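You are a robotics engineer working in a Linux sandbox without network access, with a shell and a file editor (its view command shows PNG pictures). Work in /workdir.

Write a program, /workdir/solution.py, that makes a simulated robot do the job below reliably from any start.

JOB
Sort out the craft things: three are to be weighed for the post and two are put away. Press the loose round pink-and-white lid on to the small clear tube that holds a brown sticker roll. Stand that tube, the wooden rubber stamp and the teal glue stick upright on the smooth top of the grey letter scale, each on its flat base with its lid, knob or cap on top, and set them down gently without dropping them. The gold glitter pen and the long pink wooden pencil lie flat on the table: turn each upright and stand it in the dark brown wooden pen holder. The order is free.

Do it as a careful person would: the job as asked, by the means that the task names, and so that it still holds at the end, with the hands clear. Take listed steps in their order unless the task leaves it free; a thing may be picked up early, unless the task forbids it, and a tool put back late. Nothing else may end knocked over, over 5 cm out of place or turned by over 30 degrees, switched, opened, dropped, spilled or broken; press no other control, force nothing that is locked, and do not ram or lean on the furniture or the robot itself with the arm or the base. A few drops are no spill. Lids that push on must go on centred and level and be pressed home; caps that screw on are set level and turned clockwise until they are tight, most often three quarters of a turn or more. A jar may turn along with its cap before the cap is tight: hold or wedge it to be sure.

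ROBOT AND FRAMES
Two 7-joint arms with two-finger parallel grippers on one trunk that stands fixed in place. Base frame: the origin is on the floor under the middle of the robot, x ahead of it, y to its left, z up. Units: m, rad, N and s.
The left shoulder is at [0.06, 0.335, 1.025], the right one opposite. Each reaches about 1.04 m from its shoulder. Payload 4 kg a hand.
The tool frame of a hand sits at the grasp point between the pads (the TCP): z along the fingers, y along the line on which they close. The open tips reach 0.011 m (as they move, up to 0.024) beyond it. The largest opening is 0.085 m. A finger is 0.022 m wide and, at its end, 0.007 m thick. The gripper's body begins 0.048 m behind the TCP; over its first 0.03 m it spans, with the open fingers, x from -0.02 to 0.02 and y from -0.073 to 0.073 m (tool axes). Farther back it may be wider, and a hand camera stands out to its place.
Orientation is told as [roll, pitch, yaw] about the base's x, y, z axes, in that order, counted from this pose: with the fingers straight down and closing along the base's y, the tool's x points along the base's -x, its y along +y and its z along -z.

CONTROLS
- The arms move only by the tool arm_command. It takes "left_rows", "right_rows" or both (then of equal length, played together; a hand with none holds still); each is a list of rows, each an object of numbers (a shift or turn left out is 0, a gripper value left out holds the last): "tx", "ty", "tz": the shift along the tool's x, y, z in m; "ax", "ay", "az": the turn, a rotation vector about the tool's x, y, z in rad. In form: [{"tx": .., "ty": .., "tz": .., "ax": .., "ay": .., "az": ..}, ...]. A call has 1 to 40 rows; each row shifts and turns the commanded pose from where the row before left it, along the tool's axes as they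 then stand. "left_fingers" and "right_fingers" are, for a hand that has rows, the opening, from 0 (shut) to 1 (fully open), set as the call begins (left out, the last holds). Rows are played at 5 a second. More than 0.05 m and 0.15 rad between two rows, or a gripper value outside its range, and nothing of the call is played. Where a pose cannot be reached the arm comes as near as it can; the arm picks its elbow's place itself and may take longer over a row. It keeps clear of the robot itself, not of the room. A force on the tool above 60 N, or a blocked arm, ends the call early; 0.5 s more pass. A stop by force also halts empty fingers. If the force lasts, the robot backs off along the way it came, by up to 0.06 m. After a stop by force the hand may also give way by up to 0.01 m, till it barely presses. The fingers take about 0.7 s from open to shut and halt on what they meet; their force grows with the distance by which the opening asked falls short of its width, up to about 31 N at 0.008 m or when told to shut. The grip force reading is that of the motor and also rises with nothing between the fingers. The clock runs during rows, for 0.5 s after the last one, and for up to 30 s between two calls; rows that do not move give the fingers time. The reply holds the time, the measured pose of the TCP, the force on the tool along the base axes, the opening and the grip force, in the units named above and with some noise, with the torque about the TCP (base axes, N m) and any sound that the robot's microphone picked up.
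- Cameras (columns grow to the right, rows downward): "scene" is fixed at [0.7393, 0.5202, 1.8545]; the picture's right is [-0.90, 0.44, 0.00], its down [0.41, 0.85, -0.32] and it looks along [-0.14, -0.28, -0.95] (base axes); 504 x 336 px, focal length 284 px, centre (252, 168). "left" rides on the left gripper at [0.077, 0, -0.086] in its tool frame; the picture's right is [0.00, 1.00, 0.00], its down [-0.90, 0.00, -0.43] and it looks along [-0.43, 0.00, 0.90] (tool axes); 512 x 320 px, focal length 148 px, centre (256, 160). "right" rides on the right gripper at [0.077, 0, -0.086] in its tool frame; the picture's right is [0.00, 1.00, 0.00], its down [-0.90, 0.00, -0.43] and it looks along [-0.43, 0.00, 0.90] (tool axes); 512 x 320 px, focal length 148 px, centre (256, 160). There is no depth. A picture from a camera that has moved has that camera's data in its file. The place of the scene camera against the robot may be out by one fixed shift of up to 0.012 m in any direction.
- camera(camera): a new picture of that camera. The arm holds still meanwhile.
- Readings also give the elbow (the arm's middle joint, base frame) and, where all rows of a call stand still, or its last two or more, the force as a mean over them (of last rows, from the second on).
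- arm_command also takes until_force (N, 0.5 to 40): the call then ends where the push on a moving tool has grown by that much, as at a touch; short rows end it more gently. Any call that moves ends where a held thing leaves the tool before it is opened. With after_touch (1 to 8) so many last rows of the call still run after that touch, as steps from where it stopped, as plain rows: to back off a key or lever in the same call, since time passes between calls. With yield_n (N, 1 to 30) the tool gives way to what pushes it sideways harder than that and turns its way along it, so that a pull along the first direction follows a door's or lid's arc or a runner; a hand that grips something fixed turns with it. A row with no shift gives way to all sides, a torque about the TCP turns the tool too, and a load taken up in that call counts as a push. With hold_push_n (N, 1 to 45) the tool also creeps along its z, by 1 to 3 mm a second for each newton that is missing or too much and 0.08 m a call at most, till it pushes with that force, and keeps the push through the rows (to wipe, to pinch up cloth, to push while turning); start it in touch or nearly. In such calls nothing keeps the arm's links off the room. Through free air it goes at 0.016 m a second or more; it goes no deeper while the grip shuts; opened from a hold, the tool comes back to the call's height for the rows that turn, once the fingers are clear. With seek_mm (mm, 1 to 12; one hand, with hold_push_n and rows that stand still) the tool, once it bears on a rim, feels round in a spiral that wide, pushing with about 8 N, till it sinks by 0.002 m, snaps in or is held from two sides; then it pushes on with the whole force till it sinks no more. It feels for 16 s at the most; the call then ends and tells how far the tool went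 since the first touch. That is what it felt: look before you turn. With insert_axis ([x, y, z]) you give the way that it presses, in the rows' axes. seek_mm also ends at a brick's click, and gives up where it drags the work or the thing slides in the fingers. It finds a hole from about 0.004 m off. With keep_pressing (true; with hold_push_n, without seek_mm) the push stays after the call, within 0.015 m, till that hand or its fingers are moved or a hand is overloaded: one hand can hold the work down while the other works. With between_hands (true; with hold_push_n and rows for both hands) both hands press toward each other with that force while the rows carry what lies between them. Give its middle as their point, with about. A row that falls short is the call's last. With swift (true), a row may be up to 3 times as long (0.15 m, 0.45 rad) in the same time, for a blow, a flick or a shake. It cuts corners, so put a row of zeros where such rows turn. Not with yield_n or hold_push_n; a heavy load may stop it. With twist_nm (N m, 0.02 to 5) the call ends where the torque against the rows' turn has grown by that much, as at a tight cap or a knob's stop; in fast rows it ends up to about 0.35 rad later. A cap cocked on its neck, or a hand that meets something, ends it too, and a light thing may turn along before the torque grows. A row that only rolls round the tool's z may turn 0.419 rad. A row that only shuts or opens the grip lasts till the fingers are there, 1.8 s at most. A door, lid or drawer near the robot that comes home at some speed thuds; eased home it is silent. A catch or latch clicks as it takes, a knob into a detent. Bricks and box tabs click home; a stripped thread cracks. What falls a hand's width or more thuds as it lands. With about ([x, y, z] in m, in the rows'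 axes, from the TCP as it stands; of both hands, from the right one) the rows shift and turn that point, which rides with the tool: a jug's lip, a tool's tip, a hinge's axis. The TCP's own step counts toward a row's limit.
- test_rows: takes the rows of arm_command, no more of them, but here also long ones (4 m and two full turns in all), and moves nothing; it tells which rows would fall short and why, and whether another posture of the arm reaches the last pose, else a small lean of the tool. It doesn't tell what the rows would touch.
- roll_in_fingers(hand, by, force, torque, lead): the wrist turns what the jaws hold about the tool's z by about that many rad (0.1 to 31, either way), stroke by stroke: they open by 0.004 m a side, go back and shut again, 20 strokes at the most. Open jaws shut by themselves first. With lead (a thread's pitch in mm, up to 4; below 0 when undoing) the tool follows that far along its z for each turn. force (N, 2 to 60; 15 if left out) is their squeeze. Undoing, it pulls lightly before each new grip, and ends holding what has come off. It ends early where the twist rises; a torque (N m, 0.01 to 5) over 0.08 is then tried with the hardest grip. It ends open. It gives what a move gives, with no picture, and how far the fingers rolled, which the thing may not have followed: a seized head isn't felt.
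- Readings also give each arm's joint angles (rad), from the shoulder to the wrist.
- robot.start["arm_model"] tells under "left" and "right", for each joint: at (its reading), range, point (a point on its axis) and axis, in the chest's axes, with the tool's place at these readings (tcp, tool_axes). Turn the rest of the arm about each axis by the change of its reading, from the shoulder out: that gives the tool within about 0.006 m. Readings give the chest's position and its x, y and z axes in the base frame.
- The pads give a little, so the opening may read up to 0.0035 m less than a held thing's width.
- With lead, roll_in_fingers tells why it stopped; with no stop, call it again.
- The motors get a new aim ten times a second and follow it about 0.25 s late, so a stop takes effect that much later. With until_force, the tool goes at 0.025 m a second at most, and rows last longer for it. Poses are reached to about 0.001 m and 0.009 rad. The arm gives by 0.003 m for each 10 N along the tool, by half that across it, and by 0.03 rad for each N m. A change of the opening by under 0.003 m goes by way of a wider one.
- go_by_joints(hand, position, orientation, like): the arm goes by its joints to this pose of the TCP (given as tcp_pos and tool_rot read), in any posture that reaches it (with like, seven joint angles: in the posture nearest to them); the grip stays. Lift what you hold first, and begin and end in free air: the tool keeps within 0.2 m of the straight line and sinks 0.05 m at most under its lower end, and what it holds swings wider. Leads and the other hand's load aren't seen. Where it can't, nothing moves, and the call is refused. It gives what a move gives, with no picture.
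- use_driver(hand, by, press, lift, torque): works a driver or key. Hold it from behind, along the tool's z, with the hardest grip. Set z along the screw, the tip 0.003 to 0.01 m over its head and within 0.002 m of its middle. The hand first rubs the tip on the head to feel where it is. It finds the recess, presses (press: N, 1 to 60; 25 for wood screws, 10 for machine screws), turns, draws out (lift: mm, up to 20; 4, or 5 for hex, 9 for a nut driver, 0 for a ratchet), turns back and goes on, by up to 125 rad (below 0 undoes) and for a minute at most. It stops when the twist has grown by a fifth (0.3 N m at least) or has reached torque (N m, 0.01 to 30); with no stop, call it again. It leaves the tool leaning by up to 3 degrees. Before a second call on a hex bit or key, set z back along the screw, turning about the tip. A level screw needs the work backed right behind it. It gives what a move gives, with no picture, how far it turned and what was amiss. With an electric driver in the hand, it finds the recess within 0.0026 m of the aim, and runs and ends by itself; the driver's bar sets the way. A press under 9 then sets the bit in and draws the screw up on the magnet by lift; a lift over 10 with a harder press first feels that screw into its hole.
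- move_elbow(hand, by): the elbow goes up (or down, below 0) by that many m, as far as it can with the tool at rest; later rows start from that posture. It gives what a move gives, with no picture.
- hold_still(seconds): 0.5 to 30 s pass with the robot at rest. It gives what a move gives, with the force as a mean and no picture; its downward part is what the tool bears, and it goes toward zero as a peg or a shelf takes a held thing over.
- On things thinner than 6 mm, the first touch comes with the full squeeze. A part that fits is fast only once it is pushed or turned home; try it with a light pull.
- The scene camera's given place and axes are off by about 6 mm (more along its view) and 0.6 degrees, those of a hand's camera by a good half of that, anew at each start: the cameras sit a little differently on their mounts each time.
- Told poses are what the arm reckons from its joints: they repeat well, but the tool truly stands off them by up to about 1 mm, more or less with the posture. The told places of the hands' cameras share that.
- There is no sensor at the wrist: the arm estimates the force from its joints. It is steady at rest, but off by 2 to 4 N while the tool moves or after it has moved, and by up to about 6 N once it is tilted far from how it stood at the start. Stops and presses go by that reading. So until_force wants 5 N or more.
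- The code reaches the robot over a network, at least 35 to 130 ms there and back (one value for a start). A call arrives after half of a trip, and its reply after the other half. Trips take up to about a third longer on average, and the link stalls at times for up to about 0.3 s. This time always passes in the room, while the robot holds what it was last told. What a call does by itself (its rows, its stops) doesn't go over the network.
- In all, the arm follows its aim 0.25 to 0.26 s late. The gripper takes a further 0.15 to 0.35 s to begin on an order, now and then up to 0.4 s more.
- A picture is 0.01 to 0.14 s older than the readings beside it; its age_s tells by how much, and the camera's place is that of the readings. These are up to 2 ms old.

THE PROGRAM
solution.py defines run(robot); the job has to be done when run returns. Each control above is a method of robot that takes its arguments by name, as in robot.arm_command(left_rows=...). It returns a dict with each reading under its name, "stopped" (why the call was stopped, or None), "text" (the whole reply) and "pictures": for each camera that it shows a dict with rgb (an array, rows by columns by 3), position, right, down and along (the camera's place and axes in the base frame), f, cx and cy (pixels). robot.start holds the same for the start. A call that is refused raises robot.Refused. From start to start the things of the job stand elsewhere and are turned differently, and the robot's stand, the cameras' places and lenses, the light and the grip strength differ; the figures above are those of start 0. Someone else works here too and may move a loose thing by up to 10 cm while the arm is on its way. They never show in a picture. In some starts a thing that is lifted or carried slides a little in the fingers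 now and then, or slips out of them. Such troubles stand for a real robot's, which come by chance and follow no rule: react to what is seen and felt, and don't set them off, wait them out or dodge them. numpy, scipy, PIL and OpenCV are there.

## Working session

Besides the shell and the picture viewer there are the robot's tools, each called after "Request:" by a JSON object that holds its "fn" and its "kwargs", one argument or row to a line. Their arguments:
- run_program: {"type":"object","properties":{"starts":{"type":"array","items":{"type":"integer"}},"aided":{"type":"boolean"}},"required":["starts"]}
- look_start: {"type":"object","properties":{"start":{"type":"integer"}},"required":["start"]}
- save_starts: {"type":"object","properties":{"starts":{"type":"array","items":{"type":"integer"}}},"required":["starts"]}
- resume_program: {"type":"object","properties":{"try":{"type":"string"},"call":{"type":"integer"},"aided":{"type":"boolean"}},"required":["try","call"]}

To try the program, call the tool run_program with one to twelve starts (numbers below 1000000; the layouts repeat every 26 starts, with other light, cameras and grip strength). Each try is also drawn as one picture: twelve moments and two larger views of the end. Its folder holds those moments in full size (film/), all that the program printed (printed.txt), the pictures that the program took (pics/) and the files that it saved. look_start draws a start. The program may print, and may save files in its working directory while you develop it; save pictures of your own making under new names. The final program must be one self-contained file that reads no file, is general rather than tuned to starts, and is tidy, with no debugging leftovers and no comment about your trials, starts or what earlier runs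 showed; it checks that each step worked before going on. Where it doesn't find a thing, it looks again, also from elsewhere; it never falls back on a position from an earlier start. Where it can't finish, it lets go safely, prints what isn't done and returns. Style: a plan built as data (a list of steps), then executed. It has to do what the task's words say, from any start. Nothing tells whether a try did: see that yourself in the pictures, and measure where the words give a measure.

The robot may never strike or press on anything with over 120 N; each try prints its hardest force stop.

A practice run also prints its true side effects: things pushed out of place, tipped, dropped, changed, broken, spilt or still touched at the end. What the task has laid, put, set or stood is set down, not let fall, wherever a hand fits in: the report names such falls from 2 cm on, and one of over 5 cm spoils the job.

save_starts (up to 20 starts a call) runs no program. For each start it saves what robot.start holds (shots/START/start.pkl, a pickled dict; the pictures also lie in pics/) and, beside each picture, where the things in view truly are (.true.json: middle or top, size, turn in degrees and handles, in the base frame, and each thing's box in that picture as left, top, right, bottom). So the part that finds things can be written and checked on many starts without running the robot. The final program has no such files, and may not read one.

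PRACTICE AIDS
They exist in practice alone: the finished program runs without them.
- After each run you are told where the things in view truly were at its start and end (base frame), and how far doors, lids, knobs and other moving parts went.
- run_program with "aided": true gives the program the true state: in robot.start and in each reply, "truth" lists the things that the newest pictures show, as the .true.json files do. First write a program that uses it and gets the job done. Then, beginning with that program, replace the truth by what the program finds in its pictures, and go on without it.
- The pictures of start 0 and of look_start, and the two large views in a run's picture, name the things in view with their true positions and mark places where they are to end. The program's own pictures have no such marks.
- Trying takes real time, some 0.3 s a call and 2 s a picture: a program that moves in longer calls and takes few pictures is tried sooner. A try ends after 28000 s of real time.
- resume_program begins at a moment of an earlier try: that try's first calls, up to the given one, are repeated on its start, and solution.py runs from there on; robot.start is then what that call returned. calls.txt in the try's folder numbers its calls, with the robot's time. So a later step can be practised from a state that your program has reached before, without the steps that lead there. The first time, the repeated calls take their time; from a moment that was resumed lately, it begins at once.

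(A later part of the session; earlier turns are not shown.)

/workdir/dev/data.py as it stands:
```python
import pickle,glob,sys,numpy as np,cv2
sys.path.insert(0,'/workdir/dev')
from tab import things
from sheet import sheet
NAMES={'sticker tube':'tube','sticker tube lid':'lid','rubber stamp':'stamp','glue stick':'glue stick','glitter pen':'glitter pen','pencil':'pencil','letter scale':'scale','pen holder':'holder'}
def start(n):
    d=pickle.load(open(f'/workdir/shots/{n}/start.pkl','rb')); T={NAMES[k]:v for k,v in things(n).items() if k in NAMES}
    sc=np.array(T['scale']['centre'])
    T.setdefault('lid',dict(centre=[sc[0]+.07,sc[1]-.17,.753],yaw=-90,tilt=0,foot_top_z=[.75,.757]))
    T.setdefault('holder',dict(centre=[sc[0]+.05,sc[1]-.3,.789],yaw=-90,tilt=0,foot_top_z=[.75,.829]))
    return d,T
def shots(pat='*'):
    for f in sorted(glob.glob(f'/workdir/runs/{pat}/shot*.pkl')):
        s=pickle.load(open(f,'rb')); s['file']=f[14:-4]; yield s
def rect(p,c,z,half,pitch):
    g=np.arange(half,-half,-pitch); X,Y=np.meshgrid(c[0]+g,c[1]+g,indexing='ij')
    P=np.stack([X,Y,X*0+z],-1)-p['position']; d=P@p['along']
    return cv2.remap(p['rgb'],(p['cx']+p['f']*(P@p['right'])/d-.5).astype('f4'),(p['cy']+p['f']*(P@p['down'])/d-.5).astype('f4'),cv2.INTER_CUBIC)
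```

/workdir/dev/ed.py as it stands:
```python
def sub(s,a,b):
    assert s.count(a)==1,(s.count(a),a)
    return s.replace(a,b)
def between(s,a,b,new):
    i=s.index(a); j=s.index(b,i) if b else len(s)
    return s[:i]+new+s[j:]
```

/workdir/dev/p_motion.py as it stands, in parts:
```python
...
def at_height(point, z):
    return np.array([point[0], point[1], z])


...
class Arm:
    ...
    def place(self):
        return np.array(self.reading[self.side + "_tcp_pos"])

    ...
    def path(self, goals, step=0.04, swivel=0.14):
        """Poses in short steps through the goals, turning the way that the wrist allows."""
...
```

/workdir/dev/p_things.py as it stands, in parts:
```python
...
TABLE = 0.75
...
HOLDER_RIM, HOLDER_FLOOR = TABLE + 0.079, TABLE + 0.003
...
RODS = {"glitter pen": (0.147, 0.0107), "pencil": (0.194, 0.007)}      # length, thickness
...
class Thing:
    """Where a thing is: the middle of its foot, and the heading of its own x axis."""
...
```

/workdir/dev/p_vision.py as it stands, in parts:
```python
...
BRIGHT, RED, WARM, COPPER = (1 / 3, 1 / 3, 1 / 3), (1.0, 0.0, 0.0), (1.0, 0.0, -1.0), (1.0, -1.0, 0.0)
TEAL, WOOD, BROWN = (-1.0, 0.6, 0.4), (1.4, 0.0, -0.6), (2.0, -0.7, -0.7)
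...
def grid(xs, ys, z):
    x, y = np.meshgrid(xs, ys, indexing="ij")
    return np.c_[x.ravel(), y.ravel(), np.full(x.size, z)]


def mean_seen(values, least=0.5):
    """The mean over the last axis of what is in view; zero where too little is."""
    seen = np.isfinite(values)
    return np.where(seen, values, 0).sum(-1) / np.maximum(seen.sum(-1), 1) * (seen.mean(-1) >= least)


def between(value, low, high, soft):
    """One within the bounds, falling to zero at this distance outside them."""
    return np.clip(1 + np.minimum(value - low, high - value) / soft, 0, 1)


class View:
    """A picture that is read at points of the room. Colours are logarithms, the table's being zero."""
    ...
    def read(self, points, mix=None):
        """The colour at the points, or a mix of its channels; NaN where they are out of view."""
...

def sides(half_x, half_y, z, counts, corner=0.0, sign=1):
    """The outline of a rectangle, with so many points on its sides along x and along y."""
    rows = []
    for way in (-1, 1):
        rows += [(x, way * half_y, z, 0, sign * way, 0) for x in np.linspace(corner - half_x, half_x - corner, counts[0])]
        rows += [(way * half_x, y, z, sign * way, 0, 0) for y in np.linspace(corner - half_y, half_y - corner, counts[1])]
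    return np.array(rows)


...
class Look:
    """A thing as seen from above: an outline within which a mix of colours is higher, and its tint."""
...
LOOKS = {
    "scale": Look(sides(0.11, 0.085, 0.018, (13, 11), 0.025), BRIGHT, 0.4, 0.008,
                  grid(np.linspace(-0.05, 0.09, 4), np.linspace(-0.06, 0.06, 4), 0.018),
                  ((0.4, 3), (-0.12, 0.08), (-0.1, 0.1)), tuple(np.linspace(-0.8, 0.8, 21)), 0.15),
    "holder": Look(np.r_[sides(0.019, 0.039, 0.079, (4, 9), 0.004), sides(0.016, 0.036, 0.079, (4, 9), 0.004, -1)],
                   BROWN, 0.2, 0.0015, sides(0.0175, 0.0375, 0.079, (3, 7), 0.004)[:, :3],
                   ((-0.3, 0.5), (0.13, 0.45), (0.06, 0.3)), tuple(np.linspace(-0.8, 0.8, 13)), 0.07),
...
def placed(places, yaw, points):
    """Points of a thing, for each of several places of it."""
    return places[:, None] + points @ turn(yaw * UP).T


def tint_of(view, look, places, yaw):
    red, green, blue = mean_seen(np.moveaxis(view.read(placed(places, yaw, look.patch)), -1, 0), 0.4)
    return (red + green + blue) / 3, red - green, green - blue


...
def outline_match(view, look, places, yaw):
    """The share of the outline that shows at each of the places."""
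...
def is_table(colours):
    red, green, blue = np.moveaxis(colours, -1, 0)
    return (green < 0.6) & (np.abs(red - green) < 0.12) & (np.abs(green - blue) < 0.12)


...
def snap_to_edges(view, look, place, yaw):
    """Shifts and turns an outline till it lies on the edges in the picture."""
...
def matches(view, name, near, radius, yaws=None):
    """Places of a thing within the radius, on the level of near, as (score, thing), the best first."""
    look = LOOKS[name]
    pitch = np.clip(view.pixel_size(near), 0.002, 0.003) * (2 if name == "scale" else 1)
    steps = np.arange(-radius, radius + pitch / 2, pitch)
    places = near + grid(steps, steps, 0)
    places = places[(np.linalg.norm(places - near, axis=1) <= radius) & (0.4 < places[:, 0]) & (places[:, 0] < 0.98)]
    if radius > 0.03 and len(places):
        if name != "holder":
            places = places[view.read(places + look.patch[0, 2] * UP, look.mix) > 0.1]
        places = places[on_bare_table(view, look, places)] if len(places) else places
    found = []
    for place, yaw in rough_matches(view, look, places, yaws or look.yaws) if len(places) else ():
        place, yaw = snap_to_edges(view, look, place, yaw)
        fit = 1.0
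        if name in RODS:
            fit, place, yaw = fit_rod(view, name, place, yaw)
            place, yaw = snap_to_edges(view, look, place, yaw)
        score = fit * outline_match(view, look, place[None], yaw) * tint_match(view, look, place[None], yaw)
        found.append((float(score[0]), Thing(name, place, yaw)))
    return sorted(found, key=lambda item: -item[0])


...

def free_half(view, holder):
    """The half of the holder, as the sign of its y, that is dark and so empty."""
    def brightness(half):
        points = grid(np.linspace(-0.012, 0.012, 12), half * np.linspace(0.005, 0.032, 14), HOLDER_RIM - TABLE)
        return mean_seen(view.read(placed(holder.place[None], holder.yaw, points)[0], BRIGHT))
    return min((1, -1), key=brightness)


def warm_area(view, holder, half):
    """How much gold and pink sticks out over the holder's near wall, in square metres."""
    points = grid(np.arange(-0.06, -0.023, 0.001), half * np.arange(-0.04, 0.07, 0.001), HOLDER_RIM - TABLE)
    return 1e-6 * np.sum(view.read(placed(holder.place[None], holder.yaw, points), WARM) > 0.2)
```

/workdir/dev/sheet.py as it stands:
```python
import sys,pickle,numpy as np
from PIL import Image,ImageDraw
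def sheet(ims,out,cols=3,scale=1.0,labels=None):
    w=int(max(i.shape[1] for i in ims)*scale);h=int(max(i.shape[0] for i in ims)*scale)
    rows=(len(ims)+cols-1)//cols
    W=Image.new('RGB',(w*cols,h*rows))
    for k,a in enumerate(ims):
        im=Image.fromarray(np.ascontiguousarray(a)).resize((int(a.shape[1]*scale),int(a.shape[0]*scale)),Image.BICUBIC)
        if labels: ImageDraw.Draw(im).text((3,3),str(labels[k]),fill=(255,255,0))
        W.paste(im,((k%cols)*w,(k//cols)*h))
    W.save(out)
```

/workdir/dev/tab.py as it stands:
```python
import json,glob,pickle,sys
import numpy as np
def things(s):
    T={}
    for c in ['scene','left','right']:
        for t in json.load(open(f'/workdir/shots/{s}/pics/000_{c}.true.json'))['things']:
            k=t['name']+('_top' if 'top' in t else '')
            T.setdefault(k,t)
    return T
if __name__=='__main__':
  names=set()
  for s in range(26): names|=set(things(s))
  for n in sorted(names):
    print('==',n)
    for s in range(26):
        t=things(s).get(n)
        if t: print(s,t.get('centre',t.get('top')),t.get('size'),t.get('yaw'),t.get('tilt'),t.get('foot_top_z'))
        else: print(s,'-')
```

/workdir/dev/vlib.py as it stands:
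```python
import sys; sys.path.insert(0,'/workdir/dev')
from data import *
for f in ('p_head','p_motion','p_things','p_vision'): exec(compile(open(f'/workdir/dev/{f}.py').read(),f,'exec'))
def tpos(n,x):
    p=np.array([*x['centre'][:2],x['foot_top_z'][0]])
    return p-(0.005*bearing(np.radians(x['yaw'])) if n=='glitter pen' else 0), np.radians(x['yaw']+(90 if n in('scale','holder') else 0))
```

View /workdir/dev/v.png

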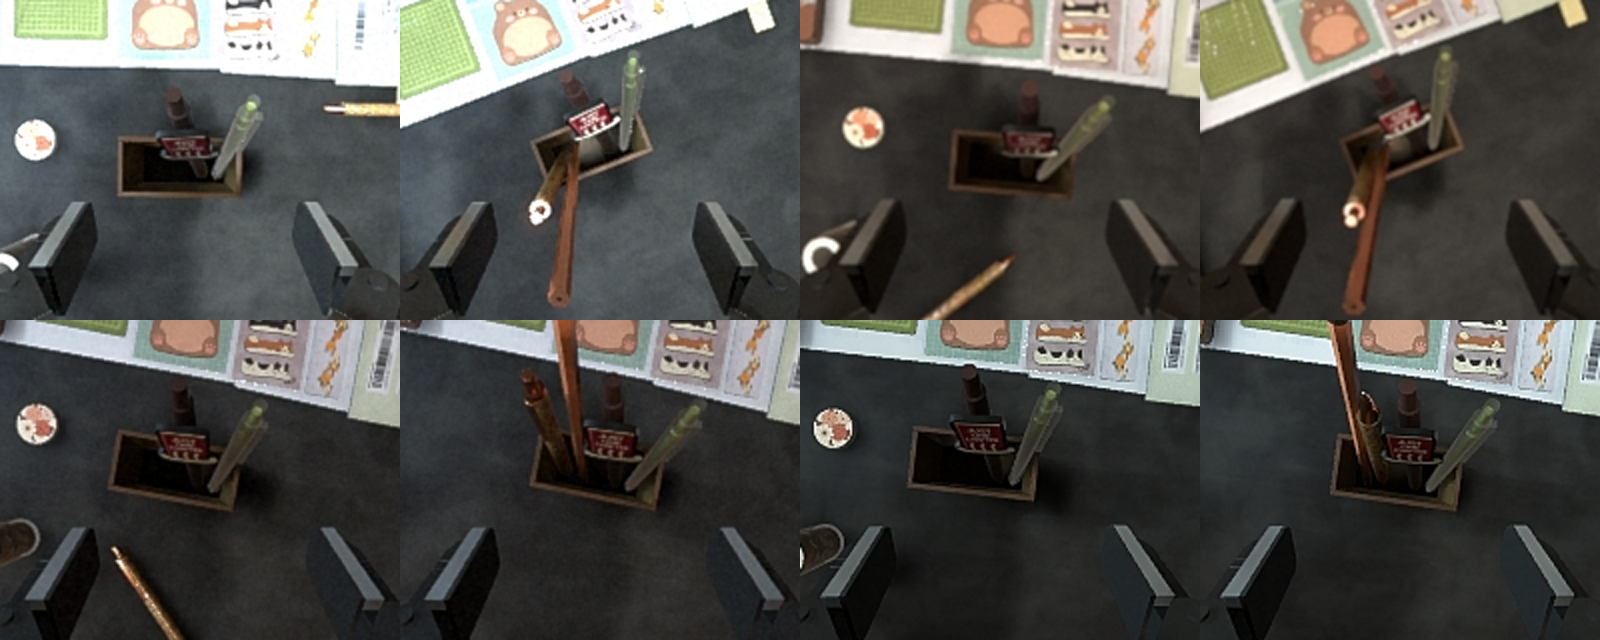

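```bash
cd /workdir/dev; export OMP_NUM_THREADS=1 OPENBLAS_NUM_THREADS=1; cat > t26.py <<'E'
from vlib import *
import os
def area(view,holder,side,f):
    pts=grid(side*np.arange(0.023,0.05,0.001),np.arange(0.012,0.065,0.001),HOLDER_RIM-TABLE)
    c=view.read(placed(holder.place[None],holder.yaw,pts)[0])
    return int(np.sum(f(c)))
for b in sys.argv[1:]:
  for d in sorted(glob.glob(f'/workdir/runs/{b}_*')):
    out=[]
    for s in shots(os.path.basename(d)):
        if s['name']!='holder' or 'locate' not in s['tag'] or s['cam']=='scene' or 'holder' not in s['truth']: continue
        v=View(s['pic'],s['shift'],0.085); p,y=tpos('holder',s['truth']['holder']); h=Thing('holder',p,y)
        K=s['truth']; n=sum(K[k]['centre'][2]>0.79 for k in('glitter pen','pencil') if k in K)
        out.append(f"{n}:"+'/'.join(f"{area(v,h,side,lambda c:np.isfinite(c[:,0])&~is_table(c))},{area(v,h,side,lambda c:c@WARM>0.1)}" for side in(-1,1)))
    print(d[-11:],' '.join(out))
E
python t26.py 012 016 017
```

```text
012_start19 0:0,0/17,35 0:0,0/6,27 1:0,0/434,481 1:0,0/443,489 2:0,0/758,796 2:0,0/752,790 2:0,0/744,787
012_start20 0:0,0/27,39 0:0,0/0,0 1:0,0/452,495 1:0,0/438,478 2:0,0/803,845 2:0,0/791,829 2:0,0/783,814
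012_start21 0:0,0/0,0 0:0,0/0,0 1:0,0/801,927 1:0,0/828,938 2:112,122/821,914 2:431,459/861,504 2:117,126/840,947 2:121,128/805,903 2:118,127/847,958 2:107,114/842,962 0:541,591/456,479 0:683,767/517,594 0:855,888/0,0 0:0,0/0,0 0:0,0/0,0 0:0,0/0,0 0:0,0/0,0 0:166,166/35,33 0:0,0/0,0 0:886,981/217,275 0:885,1206/936,1069 0:0,0/483,1357 0:0,0/14,14 0:1180,1383/364,530 0:146,270/1397,1470 0:0,0/0,0 0:0,0/0,0 0:0,0/0,0 0:0,0/0,0 0:872,890/0,0 0:0,0/0,0 0:0,0/0,0 0:0,0/0,0 0:0,0/0,0 0:0,0/0,0 0:164,165/40,38 0:0,0/0,0 0:911,978/214,256 0:905,1225/932,1063 0:0,0/486,1291 0:0,0/26,26 0:1161,1383/374,682 0:137,270/1401,1469 0:0,0/0,0 0:0,0/0,0 0:0,0/0,0 0:0,0/0,0
012_start22 0:0,2/0,1 0:0,0/0,0 1:0,0/415,445 1:2,0/404,431 1:0,0/408,430 2:0,0/783,825 2:0,0/763,810 2:0,0/779,820
012_start23 0:0,0/9,9 0:4,11/0,0 1:8,4/427,444 1:19,1/422,445 2:3,6/765,802 2:0,1/765,813 2:1,0/770,812
012_start24 0:0,0/1,1 0:0,0/3,0 1:0,0/396,419 1:0,0/397,427 2:0,0/728,769 2:0,0/750,784 2:0,0/752,786
012_start25 0:0,0/0,0 0:0,0/0,0 1:0,0/300,323 1:0,0/285,301 2:95,101/291,311 2:495,558/648,22 2:843,830/0,0 2:109,171/181,219 2:101,106/267,290 2:99,104/275,291 2:523,579/649,31 2:851,849/0,0 2:118,193/172,205 2:425,471/598,11 2:106,111/165,181 2:600,659/724,71 2:1224,1231/25,11 2:0,0/0,0 2:28,26/1259,1078 2:0,0/0,0 2:201,218/924,551 2:94,98/261,282 2:97,104/264,282 2:102,105/291,305 2:509,598/650,25 2:106,151/201,225 2:99,106/274,288 2:537,605/663,34 2:92,97/190,199 2:100,109/126,142 2:98,110/160,164 2:95,95/166,203 2:298,324/489,561 2:17,17/781,826 2:101,107/216,268 2:21,21/745,812 2:104,101/674,527 2:18,18/774,830 2:180,178/537,458 2:21,21/771,806 2:0,0/0,0 2:0,0/0,0 2:0,0/0,0 2:18,22/25,41 2:0,0/0,0 2:0,0/941,985 2:22,22/784,835 2:0,0/764,817 2:172,170/424,373 2:0,0/579,663 2:0,0/770,818 2:166,164/654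,534 2:0,0/767,816 2:187,185/632,529 2:0,0/760,816 2:0,0/0,0 2:0,0/0,0 2:0,0/0,0 2:0,0/31,41 2:0,0/0,0 2:0,0/925,973 2:0,0/395,434 2:0,0/276,326 2:0,0/410,428 2:0,0/744,792 2:295,322/379,446 2:728,744/793,770 2:281,337/400,583 2:116,122/463,578 2:288,290/1006,1007 2:0,0/0,0 2:0,0/0,0 2:0,0/0,0 2:24,29/349,376 2:0,0/0,0 2:188,252/756,916 2:125,128/468,565 2:77,113/291,329 2:110,156/217,244 2:113,162/211,232 2:120,164/221,244 2:113,152/219,244
012_start26 0:0,0/0,0 0:0,0/0,0 1:0,0/403,463 1:0,0/426,469 2:0,0/804,862 2:0,0/794,854 2:0,0/819,873
012_start27 0:0,0/34,55 0:0,0/0,10 0:0,0/0,0 0:0,0/94,111 1:36,46/124,155 1:13,16/122,156 1:0,0/414,504 1:14,21/311,434 1:9,15/321,437 1:13,16/384,508 1:13,16/399,521 1:0,0/541,566 1:0,0/1117,447 1:0,0/1285,655 1:0,0/904,677 1:0,0/872,536 0:178,149/653,689 0:210,211/647,687 0:0,0/364,377 0:525,548/195,206 0:4,16/0,0 0:0,0/0,0 0:0,0/0,0 0:0,0/201,141 0:385,392/6,20 0:234,261/486,525 0:939,966/382,414 0:134,169/322,376 0:1512,1512/273,291 0:0,0/0,0 0:851,851/0,0 0:230,230/0,0 0:0,0/0,0 0:0,0/0,0 0:0,0/0,0 0:0,0/0,0
012_start28 0:0,0/12,0 0:0,0/5,0 1:0,0/431,446 1:0,0/435,447 2:0,0/809,839 2:1,0/804,837 2:0,0/795,832
012_start29 0:0,0/20,26 0:0,0/0,2 1:0,0/356,383 1:0,0/368,391 2:0,0/583,618 2:0,0/581,609 2:0,0/584,613
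012_start30 0:0,0/0,0 0:0,0/0,0 1:0,0/679,713 1:0,0/645,692 1:0,0/673,720 2:0,0/732,796 2:0,0/684,736 2:0,0/603,649 2:0,0/457,482 2:0,0/455,484 2:0,0/448,476 2:0,0/472,499 2:0,0/458,493
016_start19 0:0,0/20,47 0:0,0/2,11 1:144,180/15,40 1:142,163/8,32 2:606,639/8,14 2:597,623/13,15 2:585,601/8,23
016_start21 0:0,1/0,0 0:0,0/0,7 1:569,652/0,0 1:597,620/0,0 2:907,875/0,0 2:850,837/0,0 2:878,828/0,0
016_start25 0:0,0/0,0 0:0,0/0,0 1:497,520/0,0 1:536,586/0,0 2:882,780/0,0 2:850,763/1,0 2:847,740/0,0
016_start27 0:0,0/38,53 0:0,0/0,0 1:466,519/0,0 1:476,510/0,0 1:478,514/0,0 1:466,509/0,0 1:452,500/0,0 1:469,505/0,4 1:454,497/0,0 1:486,524/0,0 1:463,506/0,2 2:873,906/0,0
016_start29 0:0,0/29,34 0:0,0/0,0 1:320,366/0,0 1:300,333/0,0 2:781,821/1,1 2:750,789/1,1 2:702,759/0,4
016_start30 0:0,0/0,0 0:0,0/0,0 1:318,331/0,0 1:288,306/0,0 1:278,287/0,0 2:766,752/19,22 2:768,761/172,201 2:792,780/188,212
017_start31 0:1,3/33,53 0:1,9/2,23 1:682,795/6,61 1:672,752/2,78 2:955,940/3,8 2:951,936/0,10 2:931,904/4,6
017_start32 0:0,0/0,0 0:0,0/0,0 1:441,483/0,0 1:443,520/0,0 2:814,850/0,0 2:757,811/0,0 2:776,840/0,0
017_start33 0:0,0/0,0 0:0,0/0,0 1:390,435/0,1 1:381,417/1,0 2:827,852/74,93 2:823,855/95,103 2:831,862/59,65 2:732,785/40,41 2:747,774/59,69
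017_start34 0:7,12/0,0 0:0,0/1,0 1:366,370/0,0 1:380,387/0,0 2:798,796/61,62 2:788,766/72,84 2:793,775/66,68
017_start35 0:0,2/0,0 0:0,16/0,0 0:0,0/0,0 0:0,0/0,0 0:55,50/1267,1049 0:525,628/574,679 0:190,212/952,422 0:0,0/132,203 0:695,736/809,47 0:16,30/304,404 0:0,0/0,0 0:0,0/0,0 1:374,397/0,0 1:379,415/0,0 1:348,408/0,0 1:424,484/0,0 1:0,0/0,0 1:52,39/1254,1013 1:687,832/567,640 1:171,177/917,421 1:0,0/101,190 1:672,701/796,46 1:439,542/270,318 1:407,440/0,0 1:1078,1126/834,106 1:0,0/450,537 1:701,766/782,129 1:34,72/179,271 1:0,0/0,0 1:0,0/0,0 1:0,0/0,0 1:0,0/0,0 1:335,374/0,6 2:762,773/0,0 2:741,756/0,0 2:790,807/0,0
017_start36 0:5,12/8,16 0:9,28/1,19 1:765,791/2,32 1:827,800/8,71 1:677,805/25,128 1:532,615/11,26 2:1024,842/0,4 2:1059,874/2,21 2:1043,854/6,48
017_start37 0:0,0/0,0 0:0,0/0,0 1:396,395/0,0 1:384,400/0,0 2:833,852/35,67 2:781,762/129,141 2:808,798/122,138
017_start38 0:0,0/0,0 0:0,0/0,0 1:294,307/0,0 1:298,293/0,0 2:784,817/0,0 2:770,780/0,0 2:779,813/0,0
```

```bash
cd /workdir/dev; export OMP_NUM_THREADS=1 OPENBLAS_NUM_THREADS=1; head -30 ../runs/017_start35/out.txt | cut -c1-150; cat > t27.py <<'E'
from vlib import *
for s in shots(sys.argv[1]):
    if s['name']!='holder' or s['cam']=='scene': continue
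    v=View(s['pic'],s['shift'],0.085); p,y=tpos('holder',s['truth']['holder'])
    m=matches(v,'holder',p,0.14)
    print(s['file'][-3:],(v.origin-p).round(3),[(round(a,2),((t.place-p)*1000).round().tolist()[:2]) for a,t in m[:2]],np.round(tint_of(v,LOOKS['holder'],p[None],y),2).ravel())
E
python t27.py 017_start35
```

```text
  11.9 #1 sketch []
  28.1 #2 loc scale left [2.7 0.5] -0.1
  40.0 #5 shift left [-0.3  4.   0. ]
  48.5 #6 loc scale right [ 1.9 -3.5] -0.4
  58.6 #9 shift right [-3.2  3.6  0. ]
  96.2 #21 loc holder right [-0.3  1.4] -0.3
  96.2 #21 warm 12 [('cha', [8, -10, 39])]
  99.0 #22 loc glitter pen right [-2.2  2. ] 0.9
 101.5 #23 loc tube right [-1.4  0. ] 0
 103.0 #24 loc lid right [-1.5  0.2] 0
 110.4 #25 loc glue stick left [-2.   0.4] 0
 113.0 #26 loc stamp left [-1.7  1.4] -0.6
 114.7 #27 loc pencil left [-1.3  0.2] 0.3
 120.9 #28 loc holder right [-0.8  1. ] 0.2
 120.9 #28 warm 16 [('cha', [8, -10, 39])]
 123.9 #29 loc glitter pen right [-2.7  1.5] 0.6
 134.4 #31 held glitter pen gripped gap 0.0109 [-46.   -0.2  24. ] [0.554, -0.214, 0.756] tilt 1
 136.0 #32 held glitter pen check gap 0.0109 [-46.5   0.6  23.1] [0.555, -0.213, 0.787] tilt 1
 146.8 #33 held glitter pen check gap 0.0109 [-46.3  -0.9  23.8] [0.648, -0.213, 0.976] tilt 100
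 155.6 #34 held glitter pen check gap 0.0109 [-45.5  -0.4  24.5] [0.677, -0.222, 0.822] tilt 100
 166.1 #35 loc holder right [-1.6  0.7] 0.9
 166.1 #35 warm 204 [('gli', [-9, 30, 31]), ('cha', [8, -9, 39])]
 233.5 #56 loc holder right [-1.7  0.2] 0.1
 233.5 #56 warm 183 [('gli', [-9, 30, 31]), ('cha', [8, -9, 39])]
 239.2 #57 loc pencil left [-1.9  1.8] 0.4
 249.9 #59 held pencil gripped gap 0.0067 [-67.6   0.3  29. ] [0.58, 0.526, 0.754] tilt 0
 251.3 #60 held pencil check gap 0.0067 [-67.4   0.5  29.2] [0.58, 0.526, 0.784] tilt 0
 264.1 #61 held pencil check gap 0.0067 [-66.7   0.4  30. ] [0.641, -0.226, 1.005] tilt 100
 273.1 #62 held pencil check gap 0.0067 [-66.9   0.5  29.4] [0.671, -0.235, 0.849] tilt 100
 286.7 #63 loc holder right [-1.3  1.4] 1.4
009 [-0.     0.008  0.26 ] [(0.56, [-1.0, 0.0]), (0.0, [-124.0, 41.0])] [-0.08  0.18  0.14]
010 [-0.001  0.009  0.339] [(0.46, [-1.0, -1.0]), (0.27, [-102.0, 61.0])] [-0.02  0.16  0.13]
012 [0.001 0.008 0.257] [(0.54, [-2.0, -0.0]), (0.0, [-124.0, 42.0])] [-0.08  0.18  0.15]
013 [-0.061  0.664  0.261] [] [0. 0. 0.]
014 [-0.109 -0.296  0.338] [(0.46, [0.0, -4.0]), (0.29, [-21.0, -78.0])] [0.25 0.2  0.17]
015 [ 0.069 -0.295  0.34 ] [(0.33, [3.0, -6.0]), (0.16, [-4.0, 70.0])] [0.17 0.12 0.14]
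016 [-0.112 -0.116  0.339] [(0.45, [-4.0, -3.0]), (0.25, [-129.0, -18.0])] [0.17 0.18 0.17]
017 [ 0.071 -0.117  0.338] [(0.0, [8.0, -2.0])] [0. 0. 0.]
018 [-0.112  0.062  0.339] [(0.59, [-4.0, 2.0]), (0.16, [-117.0, 62.0])] [0.13 0.21 0.17]
019 [0.07  0.061 0.338] [(0.71, [0.0, -0.0]), (0.34, [-100.0, 37.0])] [0.33 0.19 0.13]
020 [-0.012  0.003  0.259] [(0.66, [-0.0, 1.0]), (0.38, [-102.0, 64.0])] [0.06 0.18 0.12]
027 [-0.011  0.003  0.259] [(0.68, [-1.0, 1.0]), (0.37, [-103.0, 65.0])] [0.03 0.22 0.13]
034 [-0.013  0.003  0.3  ] [(0.6, [-2.0, 1.0]), (0.22, [-20.0, 82.0])] [-0.1   0.19  0.16]
035 [-0.011  0.003  0.3  ] [(0.58, [-1.0, -0.0]), (0.18, [-21.0, 82.0])] [-0.09  0.19  0.16]
036 [-0.013  0.003  0.339] [(0.55, [-1.0, -0.0])] [-0.    0.18  0.14]
038 [0.    0.008 0.298] [(0.38, [-2.0, -0.0]), (0.16, [-24.0, 82.0])] [-0.13  0.17  0.16]
039 [-0.053  0.647  0.258] [] [0. 0. 0.]
040 [-0.11  -0.295  0.338] [(0.47, [0.0, -5.0]), (0.41, [11.0, 70.0])] [0.22 0.19 0.18]
041 [ 0.071 -0.295  0.338] [(0.59, [-42.0, 59.0]), (0.55, [-33.0, -22.0])] [0.19 0.15 0.17]
042 [-0.112 -0.116  0.338] [(0.35, [-0.0, -3.0])] [0.15 0.17 0.17]
043 [ 0.069 -0.115  0.339] [(0.0, [-2.0, 42.0])] [0. 0. 0.]
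044 [-0.111  0.06   0.34 ] [(0.48, [-5.0, 2.0])] [0.09 0.22 0.18]
045 [0.068 0.062 0.339] [(0.6, [1.0, -2.0])] [0.32 0.19 0.13]
046 [-0.009  0.001  0.299] [(0.59, [-2.0, 1.0])] [-0.11  0.2   0.17]
047 [-0.111  0.238  0.339] [(0.48, [-5.0, 1.0]), (0.22, [20.0, -64.0])] [0.01 0.19 0.18]
048 [0.069 0.24  0.34 ] [(0.73, [-2.0, 3.0])] [-0.1   0.2   0.13]
049 [-0.108  0.423  0.339] [(0.56, [-2.0, -3.0]), (0.35, [-14.0, 69.0])] [0.1  0.22 0.2 ]
050 [0.069 0.422 0.341] [(0.7, [-2.0, -1.0]), (0.24, [8.0, 74.0])] [0.08 0.21 0.19]
051 [-0.11   0.6    0.339] [] [0. 0. 0.]
052 [0.069 0.601 0.341] [] [0. 0. 0.]
053 [-0.112  0.778  0.341] [] [0. 0. 0.]
054 [0.07  0.779 0.341] [] [0. 0. 0.]
055 [-0.014  0.001  0.299] [(0.6, [-2.0, 0.0]), (0.22, [-20.0, 82.0])] [-0.07  0.18  0.15]
062 [-0.012  0.003  0.279] [(0.65, [-1.0, 1.0]), (0.17, [-43.0, 90.0])] [0.2  0.21 0.15]
094 [-0.011  0.003  0.281] [(0.64, [-2.0, 1.0]), (0.3, [-31.0, 78.0])] [0.18 0.2  0.16]
095 [-0.011  0.005  0.278] [(0.65, [-1.0, 2.0]), (0.29, [-34.0, 77.0])] [0.18 0.21 0.16]
```

```bash
cd /workdir/dev; export OMP_NUM_THREADS=1 OPENBLAS_NUM_THREADS=1; cat data.py; cat > t28.py <<'E'
from vlib import *
import os
from dataclasses import replace
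runs=[os.path.basename(d) for b in sys.argv[1:] for d in sorted(glob.glob(f'/workdir/runs/{b}_*'))]
for run in runs:
    res={}
    for s in shots(run):
        n=s['name']
        if s['cam']=='scene' or not s['tag'].startswith('locate') or n not in LOOKS: continue
        k='tube' if n=='closed tube' else n
        if k not in s['truth']: continue
        v=View(s['pic'],s['shift'],0.085); p,y=tpos(k,s['truth'][k])
        if np.linalg.norm((v.origin-p)[:2])>0.05 or v.origin[2]>1.08 or p[2]>0.752 or (k in RODS and s['truth'][k]['centre'][2]>0.79): continue
        p[2]=TABLE
        m=matches(v,n,p,0.14)
        good=max([a for a,t in m if np.linalg.norm(t.place-p)<0.012]+[0]); bad=max([a for a,t in m if np.linalg.norm(t.place-p)>=0.012]+[0])
        g,b=res.get(n,(9,0)); res[n]=(min(g,good),max(b,bad))
    print(run[-11:],' '.join(f"{n[:5]} {res[n][0]:.2f}/{res[n][1]:.2f}" for n in LOOKS if n in res))
E
(python t28.py 017 > /tmp/a.txt &  python t28.py 016 012 > /tmp/b.txt; wait); cat /tmp/a.txt /tmp/b.txt
```

```text
import pickle,glob,sys,numpy as np,cv2
sys.path.insert(0,'/workdir/dev')
from tab import things
from sheet import sheet
NAMES={'sticker tube':'tube','sticker tube lid':'lid','rubber stamp':'stamp','glue stick':'glue stick','glitter pen':'glitter pen','pencil':'pencil','letter scale':'scale','pen holder':'holder'}
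def start(n):
    d=pickle.load(open(f'/workdir/shots/{n}/start.pkl','rb')); T={NAMES[k]:v for k,v in things(n).items() if k in NAMES}
    sc=np.array(T['scale']['centre'])
    T.setdefault('lid',dict(centre=[sc[0]+.07,sc[1]-.17,.753],yaw=-90,tilt=0,foot_top_z=[.75,.757]))
    T.setdefault('holder',dict(centre=[sc[0]+.05,sc[1]-.3,.789],yaw=-90,tilt=0,foot_top_z=[.75,.829]))
    return d,T
def shots(pat='*'):
    for f in sorted(glob.glob(f'/workdir/runs/{pat}/shot*.pkl')):
        s=pickle.load(open(f,'rb')); s['file']=f[14:-4]; yield s
def rect(p,c,z,half,pitch):
    g=np.arange(half,-half,-pitch); X,Y=np.meshgrid(c[0]+g,c[1]+g,indexing='ij')
    P=np.stack([X,Y,X*0+z],-1)-p['position']; d=P@p['along']
    return cv2.remap(p['rgb'],(p['cx']+p['f']*(P@p['right'])/d-.5).astype('f4'),(p['cy']+p['f']*(P@p['down'])/d-.5).astype('f4'),cv2.INTER_CUBIC)
017_start31 scale 1.02/0.00 holde 0.74/0.61 tube 0.99/0.35 lid 1.02/0.36 close 1.03/0.32 stamp 0.97/0.26 glue  0.93/0.00 glitt 1.02/0.00 penci 0.98/0.46
017_start32 scale 1.02/0.00 holde 0.65/0.40 tube 1.01/0.35 lid 1.03/0.50 close 1.03/0.49 stamp 0.87/0.22 glue  0.89/0.00 glitt 1.02/0.17 penci 1.02/0.90
017_start33 scale 1.02/0.00 holde 0.59/0.61 tube 1.03/0.34 lid 1.02/0.35 close 1.03/0.16 stamp 0.94/0.38 glue  0.91/0.00 glitt 1.02/0.15 penci 1.02/0.45
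017_start34 scale 1.02/0.00 holde 0.60/0.48 tube 1.02/0.38 lid 1.02/0.31 close 1.03/0.10 stamp 0.92/0.57 glue  0.71/0.00 glitt 1.03/0.00 penci 1.02/0.94
017_start35 scale 1.02/0.00 holde 0.38/0.38 tube 1.01/0.44 lid 1.02/0.32 close 1.03/0.19 stamp 0.87/0.00 glue  0.89/0.54 glitt 1.02/0.02 penci 1.02/0.48
017_start36 scale 1.02/0.00 holde 0.58/0.48 tube 1.01/0.64 lid 1.02/0.30 close 1.02/0.00 stamp 0.93/0.00 glue  0.84/0.00 glitt 1.02/0.53 penci 1.02/0.48
017_start37 scale 1.02/0.00 holde 0.62/0.49 tube 1.01/0.35 lid 1.03/0.31 close 1.03/0.00 stamp 0.94/0.33 glue  0.93/0.00 glitt 1.03/0.80 penci 1.02/0.45
017_start38 scale 1.02/0.00 holde 0.64/0.40 tube 0.76/0.47 lid 1.02/0.37 close 1.03/0.48 stamp 0.90/0.00 glue  0.87/0.00 glitt 0.91/0.66 penci 1.03/0.48
016_start19 scale 1.02/0.00 holde 0.65/0.68 tube 1.03/0.37 lid 1.03/0.48 close 1.03/0.45 stamp 0.94/0.00 glue  0.91/0.00 glitt 1.03/0.72 penci 1.02/0.56
016_start21 scale 1.01/0.00 holde 0.65/0.41 tube 0.87/0.44 lid 1.02/0.54 close 1.03/0.31 stamp 0.93/0.00 glue  0.81/0.00 glitt 0.88/0.71 penci 1.02/0.98
016_start25 scale 1.02/0.00 holde 0.64/0.50 tube 1.02/0.33 lid 1.02/0.53 close 1.03/0.20 stamp 0.93/0.42 glue  0.86/0.00 glitt 1.01/0.04 penci 1.02/0.41
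016_start27 scale 1.02/0.00 holde 0.69/0.44 tube 0.93/0.34 lid 1.02/0.36 close 1.03/0.29 stamp 0.95/0.16 glue  0.94/0.00 glitt 1.03/0.65 penci 0.52/0.89
016_start29 scale 1.02/0.00 holde 0.71/0.37 tube 1.01/0.39 lid 1.03/0.38 close 1.03/0.36 stamp 0.91/0.00 glue  0.95/0.00 glitt 0.99/0.70 penci 1.01/0.53
016_start30 scale 1.02/0.00 holde 0.68/0.63 tube 1.02/0.42 lid 1.02/0.34 close 1.02/0.20 stamp 0.91/0.00 glue  0.82/0.00 glitt 1.03/0.89 penci 1.02/0.48
012_start19 scale 1.02/0.00 holde 0.59/0.63 tube 1.03/0.36 lid 1.03/0.49 close 1.03/0.34 stamp 0.94/0.00 glue  0.92/0.00 glitt 1.03/0.86 penci 1.02/0.54
012_start20 scale 1.02/0.00 holde 0.71/0.53 tube 0.91/0.38 lid 1.02/0.27 close 1.03/0.22 stamp 0.92/0.46 glue  0.91/0.00 glitt 1.02/0.81 penci 1.03/0.47
012_start21 scale 1.01/0.00 holde 0.61/0.66 tube 0.86/0.42 lid 1.02/0.41 close 1.03/0.52 stamp 0.93/0.00 glue  0.79/0.00 glitt 0.90/0.61 penci 1.02/0.98
012_start22 scale 1.02/0.00 holde 0.62/0.27 tube 0.98/0.35 lid 1.03/0.40 close 1.03/0.54 stamp 0.95/0.00 glue  0.74/0.00 glitt 1.03/1.00 penci 1.02/0.54
012_start23 scale 1.02/0.00 holde 0.69/0.22 tube 0.98/0.37 lid 1.03/0.36 close 1.03/0.40 stamp 0.90/0.11 glue  0.75/0.00 glitt 0.94/0.16 penci 1.03/0.47
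012_start24 scale 1.02/0.00 holde 0.69/0.40 tube 0.98/0.37 lid 1.03/0.56 close 1.03/0.27 stamp 0.95/0.31 glue  0.84/0.00 glitt 1.03/0.53 penci 1.03/0.47
012_start25 scale 1.02/0.00 holde 0.00/0.84 tube 1.03/0.32 lid 1.03/0.42 close 1.03/0.24 stamp 0.94/0.40 glue  0.88/0.00 glitt 1.01/0.03 penci 1.02/0.47
012_start26 scale 1.02/0.00 holde 0.61/0.28 tube 0.90/0.36 lid 1.02/0.37 close 1.02/0.49 stamp 0.95/0.49 glue  0.86/0.00 glitt 1.01/0.84 penci 1.02/0.47
012_start27 scale 1.02/0.00 holde 0.58/0.47 tube 0.91/0.33 lid 1.02/0.32 close 1.03/0.17 stamp 0.00/0.55 glue  0.00/0.87 glitt 1.03/1.01 penci 0.00/0.33
012_start28 scale 1.02/0.00 holde 0.67/0.57 tube 1.03/0.35 lid 1.03/0.46 close 1.03/0.02 stamp 0.95/0.00 glue  0.93/0.00 glitt 1.03/0.00 penci 1.02/0.50
012_start29 scale 1.02/0.00 holde 0.69/0.28 tube 1.02/0.40 lid 1.02/0.44 close 1.03/0.13 stamp 0.91/0.00 glue  0.95/0.00
012_start30 scale 1.02/0.00 holde 0.60/0.52 tube 1.02/0.35 lid 1.01/0.34 close 1.02/0.00 stamp 0.91/0.00 glue  0.79/0.00 glitt 1.03/0.00 penci 1.02/0.98
```

```bash
cd /workdir/dev; export OMP_NUM_THREADS=1 OPENBLAS_NUM_THREADS=1; cat > t29.py <<'E'
from vlib import *
import os
from dataclasses import replace
runs=[os.path.basename(d) for b in sys.argv[2:] for d in sorted(glob.glob(f'/workdir/runs/{b}_*'))]
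rows=[]
L=LOOKS['holder']
for run in runs:
    for s in shots(run):
        n=s['name']
        if s['cam']=='scene' or not s['tag'].startswith('locate') or n!='holder' or n not in s['truth']: continue
        if run in('012_start25','012_start27','012_start21'): continue
        v=View(s['pic'],s['shift'],0.085); p,y=tpos(n,s['truth'][n]); p[2]=TABLE
        over=np.linalg.norm((v.origin-p)[:2])<0.05
        for a,t in matches(v,n,at_height(v.origin,TABLE),0.14):
            good=np.linalg.norm(t.place-p)<0.008
            def br(half):
                pts=grid(np.linspace(-0.012,0.012,6),half*np.linspace(0.005,0.032,7),HOLDER_RIM-TABLE)
                return mean_seen(v.read(placed(t.place[None],t.yaw,pts)[0],BRIGHT))
            pts=grid(np.linspace(-0.012,0.012,6),np.linspace(-0.032,0.032,14),HOLDER_RIM-TABLE)
            q=np.nanpercentile(v.read(placed(t.place[None],t.yaw,pts)[0],BRIGHT),25)
            o=[outline_match(v,replace(L,outline=ol,contrast=c),t.place[None],t.yaw)[0] for c in(0.2,0.1) for ol in(L.outline[:26],L.outline[26:])]
            ib=outline_match(v,replace(L,outline=L.outline[26:],mix=BRIGHT,contrast=0.3),t.place[None],t.yaw)[0]
            rows.append((run,s['file'][-3:],over,good,a,min(br(1),br(-1)),q,*o,ib))
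pickle.dump(rows,open(sys.argv[1],'wb'))
E
(python t29.py /tmp/a.pkl 017 &  python t29.py /tmp/b.pkl 016 012; wait); python - <<'E'
import pickle,numpy as np
R=pickle.load(open('/tmp/a.pkl','rb'))+pickle.load(open('/tmp/b.pkl','rb'))
np.set_printoptions(precision=2,suppress=True,linewidth=150)
print('score dark q25 out.2 in.2 out.1 in.1 inbright')
for lab,sel in(('good over',lambda r:r[2] and r[3]),('good else',lambda r:not r[2] and r[3]),('bad>0.35',lambda r:not r[3] and r[4]>0.35)):
    A=np.array([r[4:] for r in R if sel(r)]); print(lab,len(A)); print(np.percentile(A,[0,5,50,95,100],axis=0))
E
```

```text
score dark q25 out.2 in.2 out.1 in.1 inbright
good over 183
[[ 0.38 -1.38 -1.76  0.7  -0.13  0.72 -0.09  0.5 ]
 [ 0.59 -1.26 -1.47  0.78  0.24  0.8   0.29  0.59]
 [ 0.71 -0.95 -1.21  0.92  0.52  0.94  0.58  0.69]
 [ 0.86 -0.6  -0.79  0.98  0.82  1.    0.88  0.83]
 [ 0.96 -0.45 -0.68  0.99  0.93  1.01  0.97  0.89]]
good else 3
[[ 0.48 -1.17 -1.16  0.61  0.36  0.67  0.42  0.64]
 [ 0.49 -1.08 -1.1   0.62  0.37  0.69  0.44  0.65]
 [ 0.59 -0.34 -0.63  0.7   0.48  0.79  0.6   0.72]
 [ 0.7  -0.24 -0.54  0.93  0.49  0.98  0.63  0.8 ]
 [ 0.71 -0.23 -0.53  0.96  0.49  1.    0.63  0.81]]
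bad>0.35 71
[[ 0.35 -1.33 -1.37  0.   -0.01  0.    0.   -0.23]
 [ 0.36 -0.61 -0.84  0.14  0.    0.23  0.   -0.05]
 [ 0.46 -0.08 -0.18  0.49  0.49  0.53  0.54  0.32]
 [ 0.62  0.04  0.12  0.72  0.7   0.81  0.79  0.6 ]
 [ 0.7   0.28  0.47  0.9   0.78  0.96  0.9   0.73]]
```

```bash
cd /workdir/dev; export OMP_NUM_THREADS=1 OPENBLAS_NUM_THREADS=1; cat > t30.py <<'E'
from vlib import *
import os
runs=[os.path.basename(d) for b in sys.argv[1:] for d in sorted(glob.glob(f'/workdir/runs/{b}_*'))]
G=[];B=[];E=[]
for run in runs:
    if run in('012_start25','012_start27','012_start21'): continue
    for s in shots(run):
        n='holder'
        if s['cam']=='scene' or not s['tag'].startswith('locate') or s['name']!=n or n not in s['truth']: continue
        v=View(s['pic'],s['shift'],0.085); p,y=tpos(n,s['truth'][n]); p[2]=TABLE
        over=np.linalg.norm((v.origin-p)[:2])<0.05
        m=matches(v,n,at_height(v.origin,TABLE),0.14)
        g=[(a,t) for a,t in m if np.linalg.norm(t.place-p)<0.008]
        if over:
            G.append(g[0][0] if g else 0)
            if g: E.append([*((g[0][1].place-p)[:2]*1000),np.degrees(g[0][1].yaw-y)])
        B.append(max([a for a,t in m if np.linalg.norm(t.place-p)>=0.008]+[0]))
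np.set_printoptions(precision=2,suppress=True,linewidth=150)
print('good',np.sort(G)[:8],np.median(G),'bad',np.sort(B)[-8:]); E=np.array(E); print('err mean',E.mean(0),'sd',E.std(0),'max',np.abs(E).max(0))
E
cat > t31.py <<'E'
from vlib import *
out=[]
for k in range(int(sys.argv[1]),46,2):
    d,T=start(k); v=View(d['pictures']['scene']); p,y=tpos('holder',T['holder'])
    m=matches(v,'holder',np.array([0.68,0.05,TABLE]),0.8)
    out.append(f"{k}:"+','.join(f"{a:.2f}{'*' if np.linalg.norm(t.place-p)<0.035 else ''}" for a,t in m[:2]))
print(' '.join(out))
E
(python t30.py 017 016 012 > /tmp/a.txt & python t31.py 0 > /tmp/b.txt; wait); cat /tmp/a.txt /tmp/b.txt
python - <<'E'
from ed import *
s=open('p_vision.py').read()
s=sub(s,'''Look(np.r_[sides(0.019, 0.039, 0.079, (4, 9), 0.004), sides(0.016, 0.036, 0.079, (4, 9), 0.004, -1)],
                   BROWN, 0.2, 0.0015, sides(0.0175, 0.0375, 0.079, (3, 7), 0.004)[:, :3],''','''Look(sides(0.019, 0.039, 0.079, (6, 12), 0.004), BROWN, 0.2, 0.0015,
                   sides(0.0175, 0.0375, 0.079, (3, 7), 0.004)[:, :3],''')
s=sub(s,'''def sides(half_x, half_y, z, counts, corner=0.0, sign=1):''','''def sides(half_x, half_y, z, counts, corner=0.0):''')
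s=s.replace('sign * way','way')
s=sub(s,'''            place, yaw = snap_to_edges(view, look, place, yaw)
        score =''','''            place, yaw = snap_to_edges(view, look, place, yaw)
        if name == "holder":        # it is dark inside
            inside = Thing(name, place, yaw)
            fit = np.clip(0.3 - 1.5 * min(brightness_in(view, inside, half) for half in (1, -1)), 0.3, 1)
        score =''')
s=between(s,'def free_half','def warm_area','''def brightness_in(view, holder, half):
    """How bright the mouth of the holder is in the half with this sign of y."""
    points = grid(np.linspace(-0.012, 0.012, 12), half * np.linspace(0.005, 0.032, 14), HOLDER_RIM - TABLE)
    return mean_seen(view.read(placed(holder.place[None], holder.yaw, points)[0], BRIGHT))


''')
open('p_vision.py','w').write(s)
E
(python t30.py 017 016 012 > /tmp/a.txt & python t31.py 0 > /tmp/b.txt; wait); cat /tmp/a.txt /tmp/b.txt
```

```text
good [0.   0.   0.38 0.47 0.53 0.55 0.55 0.58] 0.7116947907667893 bad [0.59 0.59 0.6  0.61 0.63 0.64 0.64 0.7 ]
err mean [ 0.44 -0.11  0.46] sd [1.27 1.1  0.63] max [3.7  2.61 2.65]
0:0.48*,0.46 2:0.65*,0.31 4:0.61*,0.43 6:0.71*,0.41 8:0.88*,0.19 10:0.54*,0.32 12:0.71*,0.46 14:0.69*,0.53 16:0.66*,0.40 18:0.64*,0.38 20:0.68*,0.33 22:0.73*,0.36 24:0.77*,0.42 26:0.67*,0.29 28:0.84*,0.34 30:0.86*,0.31 32:0.69*,0.28 34:0.67*,0.40 36:0.62*,0.28 38:0.67*,0.39 40:0.63*,0.41 42:0.65*,0.41 44:0.68*,0.33
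good [0.74 0.75 0.77 0.77 0.77 0.79 0.79 0.8 ] 0.9304846657647027 bad [0.48 0.49 0.5  0.5  0.51 0.51 0.53 0.55]
err mean [ 0.06 -0.18  0.06] sd [1.26 0.94 0.39] max [2.98 2.37 1.33]
0:0.77*,0.20 2:0.79*,0.21 4:0.57*,0.21 6:0.81*,0.16 8:0.92*,0.15 10:0.78*,0.18 12:0.85*,0.45 14:0.73*,0.18 16:0.95*,0.40 18:0.92*,0.60 20:0.48*,0.19 22:0.43*,0.19 24:0.90*,0.34 26:0.51*,0.25 28:0.99*,0.39 30:0.94*,0.45 32:0.93*,0.16 34:0.66*,0.24 36:0.68*,0.22 38:0.71,0.46* 40:0.46*,0.27 42:0.77*,0.19 44:0.95*,0.31
```

```bash
cd /workdir/dev; export OMP_NUM_THREADS=1 OPENBLAS_NUM_THREADS=1; cat > t32.py <<'E'
from vlib import *
np.set_printoptions(precision=2,suppress=True,linewidth=150)
for k in range(int(sys.argv[1]),46,2):
    d,T=start(k); v=View(d['pictures']['scene']); p,y=tpos('holder',T['holder'])
    m=matches(v,'holder',np.array([0.68,0.05,TABLE]),0.8)
    if np.linalg.norm(m[0][1].place-p)>0.035 or m[0][0]<0.6 or m[1][0]>0.44:
        print(k,p,[(round(a,2),t.place[:2].round(2).tolist(),round(t.yaw,1),np.round([brightness_in(v,t,h) for h in(1,-1)],2).tolist(),np.round(tint_of(v,LOOKS['holder'],t.place[None],t.yaw),2).ravel().tolist()) for a,t in m[:2]])
E
(python t32.py 0 > /tmp/a.txt & python t32.py 1 > /tmp/b.txt; wait); cat /tmp/a.txt /tmp/b.txt
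```

```text
4 [ 0.73 -0.3   0.75] [(0.57, [0.74, -0.3], np.float64(0.1), [-0.02, -0.27], [0.18, 0.24, 0.16]), (0.21, [0.51, 0.29], np.float64(0.0), [0.53, 0.55], [0.48, 0.16, 0.14])]
12 [ 0.73 -0.2   0.75] [(0.85, [0.74, -0.2], np.float64(0.0), [-0.94, 0.17], [0.38, 0.21, 0.18]), (0.45, [0.54, 0.05], np.float64(-0.0), [-0.49, -0.28], [-0.43, 0.14, 0.11])]
18 [ 0.73 -0.3   0.75] [(0.92, [0.73, -0.31], np.float64(0.0), [-0.77, 0.15], [0.19, 0.25, 0.18]), (0.6, [0.52, -0.4], np.float64(-0.0), [-0.27, -0.31], [-0.3, 0.2, 0.25])]
20 [ 0.73 -0.2   0.75] [(0.48, [0.72, -0.22], np.float64(-0.0), [-0.12, -0.05], [0.29, 0.2, 0.15]), (0.19, [0.51, 0.71], np.float64(-0.0), [0.46, 0.48], [0.49, 0.17, 0.19])]
22 [ 0.73 -0.25  0.75] [(0.43, [0.75, -0.26], np.float64(0.1), [-0.11, 0.01], [0.11, 0.27, 0.19]), (0.19, [0.51, 0.6], np.float64(0.0), [0.0, 0.36], [0.36, 0.19, 0.17])]
26 [ 0.73 -0.25  0.75] [(0.51, [0.73, -0.25], np.float64(0.1), [0.14, -0.14], [0.06, 0.24, 0.15]), (0.25, [0.86, 0.81], np.float64(0.0), [0.7, 0.73], [0.43, 0.28, 0.08])]
30 [ 0.73 -0.3   0.75] [(0.94, [0.72, -0.29], np.float64(0.0), [-1.04, -0.24], [0.21, 0.19, 0.14]), (0.45, [0.58, -0.66], np.float64(0.0), [-0.19, 0.0], [-0.11, 0.14, 0.2])]
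38 [ 0.73 -0.2   0.75] [(0.71, [0.47, 0.04], np.float64(-0.0), [-0.35, 0.02], [-0.16, 0.17, 0.14]), (0.46, [0.74, -0.21], np.float64(-0.0), [-0.11, -0.01], [0.23, 0.18, 0.12])]
40 [ 0.73 -0.25  0.75] [(0.46, [0.72, -0.26], np.float64(-0.0), [-0.1, -0.04], [0.17, 0.16, 0.12]), (0.27, [0.84, 0.78], np.float64(-0.1), [1.11, 0.53], [0.34, 0.41, 0.13])]
7 [ 0.73 -0.25  0.75] [(0.39, [0.74, -0.25], np.float64(0.0), [-0.16, -0.13], [0.02, 0.27, 0.22]), (0.25, [0.4, -0.03], np.float64(-0.0), [0.01, -0.05], [-0.05, 0.13, 0.15])]
31 [ 0.68 -0.3   0.75] [(0.92, [0.69, -0.32], np.float64(-0.0), [-0.64, -0.23], [0.15, 0.2, 0.16]), (0.55, [0.48, 0.12], np.float64(0.0), [-0.41, -0.14], [-0.27, 0.13, 0.14])]
35 [ 0.68 -0.25  0.75] [(0.36, [0.69, -0.24], np.float64(0.1), [-0.04, -0.04], [0.18, 0.22, 0.16]), (0.18, [0.78, -0.02], np.float64(-0.0), [0.65, 0.53], [0.59, 0.17, 0.06])]
37 [ 0.68 -0.25  0.75] [(0.33, [0.68, -0.24], np.float64(0.1), [0.03, -0.07], [0.19, 0.21, 0.18]), (0.1, [0.77, -0.02], np.float64(-0.0), [0.71, 0.67], [0.63, 0.09, 0.04])]
41 [ 0.73 -0.3   0.75] [(0.91, [0.73, -0.31], np.float64(-0.0), [-0.81, -0.01], [0.15, 0.23, 0.21]), (0.46, [0.5, -0.03], np.float64(-0.0), [-0.18, -0.24], [-0.25, 0.19, 0.2])]
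45 [ 0.78 -0.25  0.75] [(0.49, [0.77, -0.24], np.float64(-0.0), [-0.25, -0.18], [0.08, 0.27, 0.19]), (0.33, [0.78, -0.57], np.float64(0.0), [-0.11, 0.0], [0.08, 0.14, 0.16])]
```

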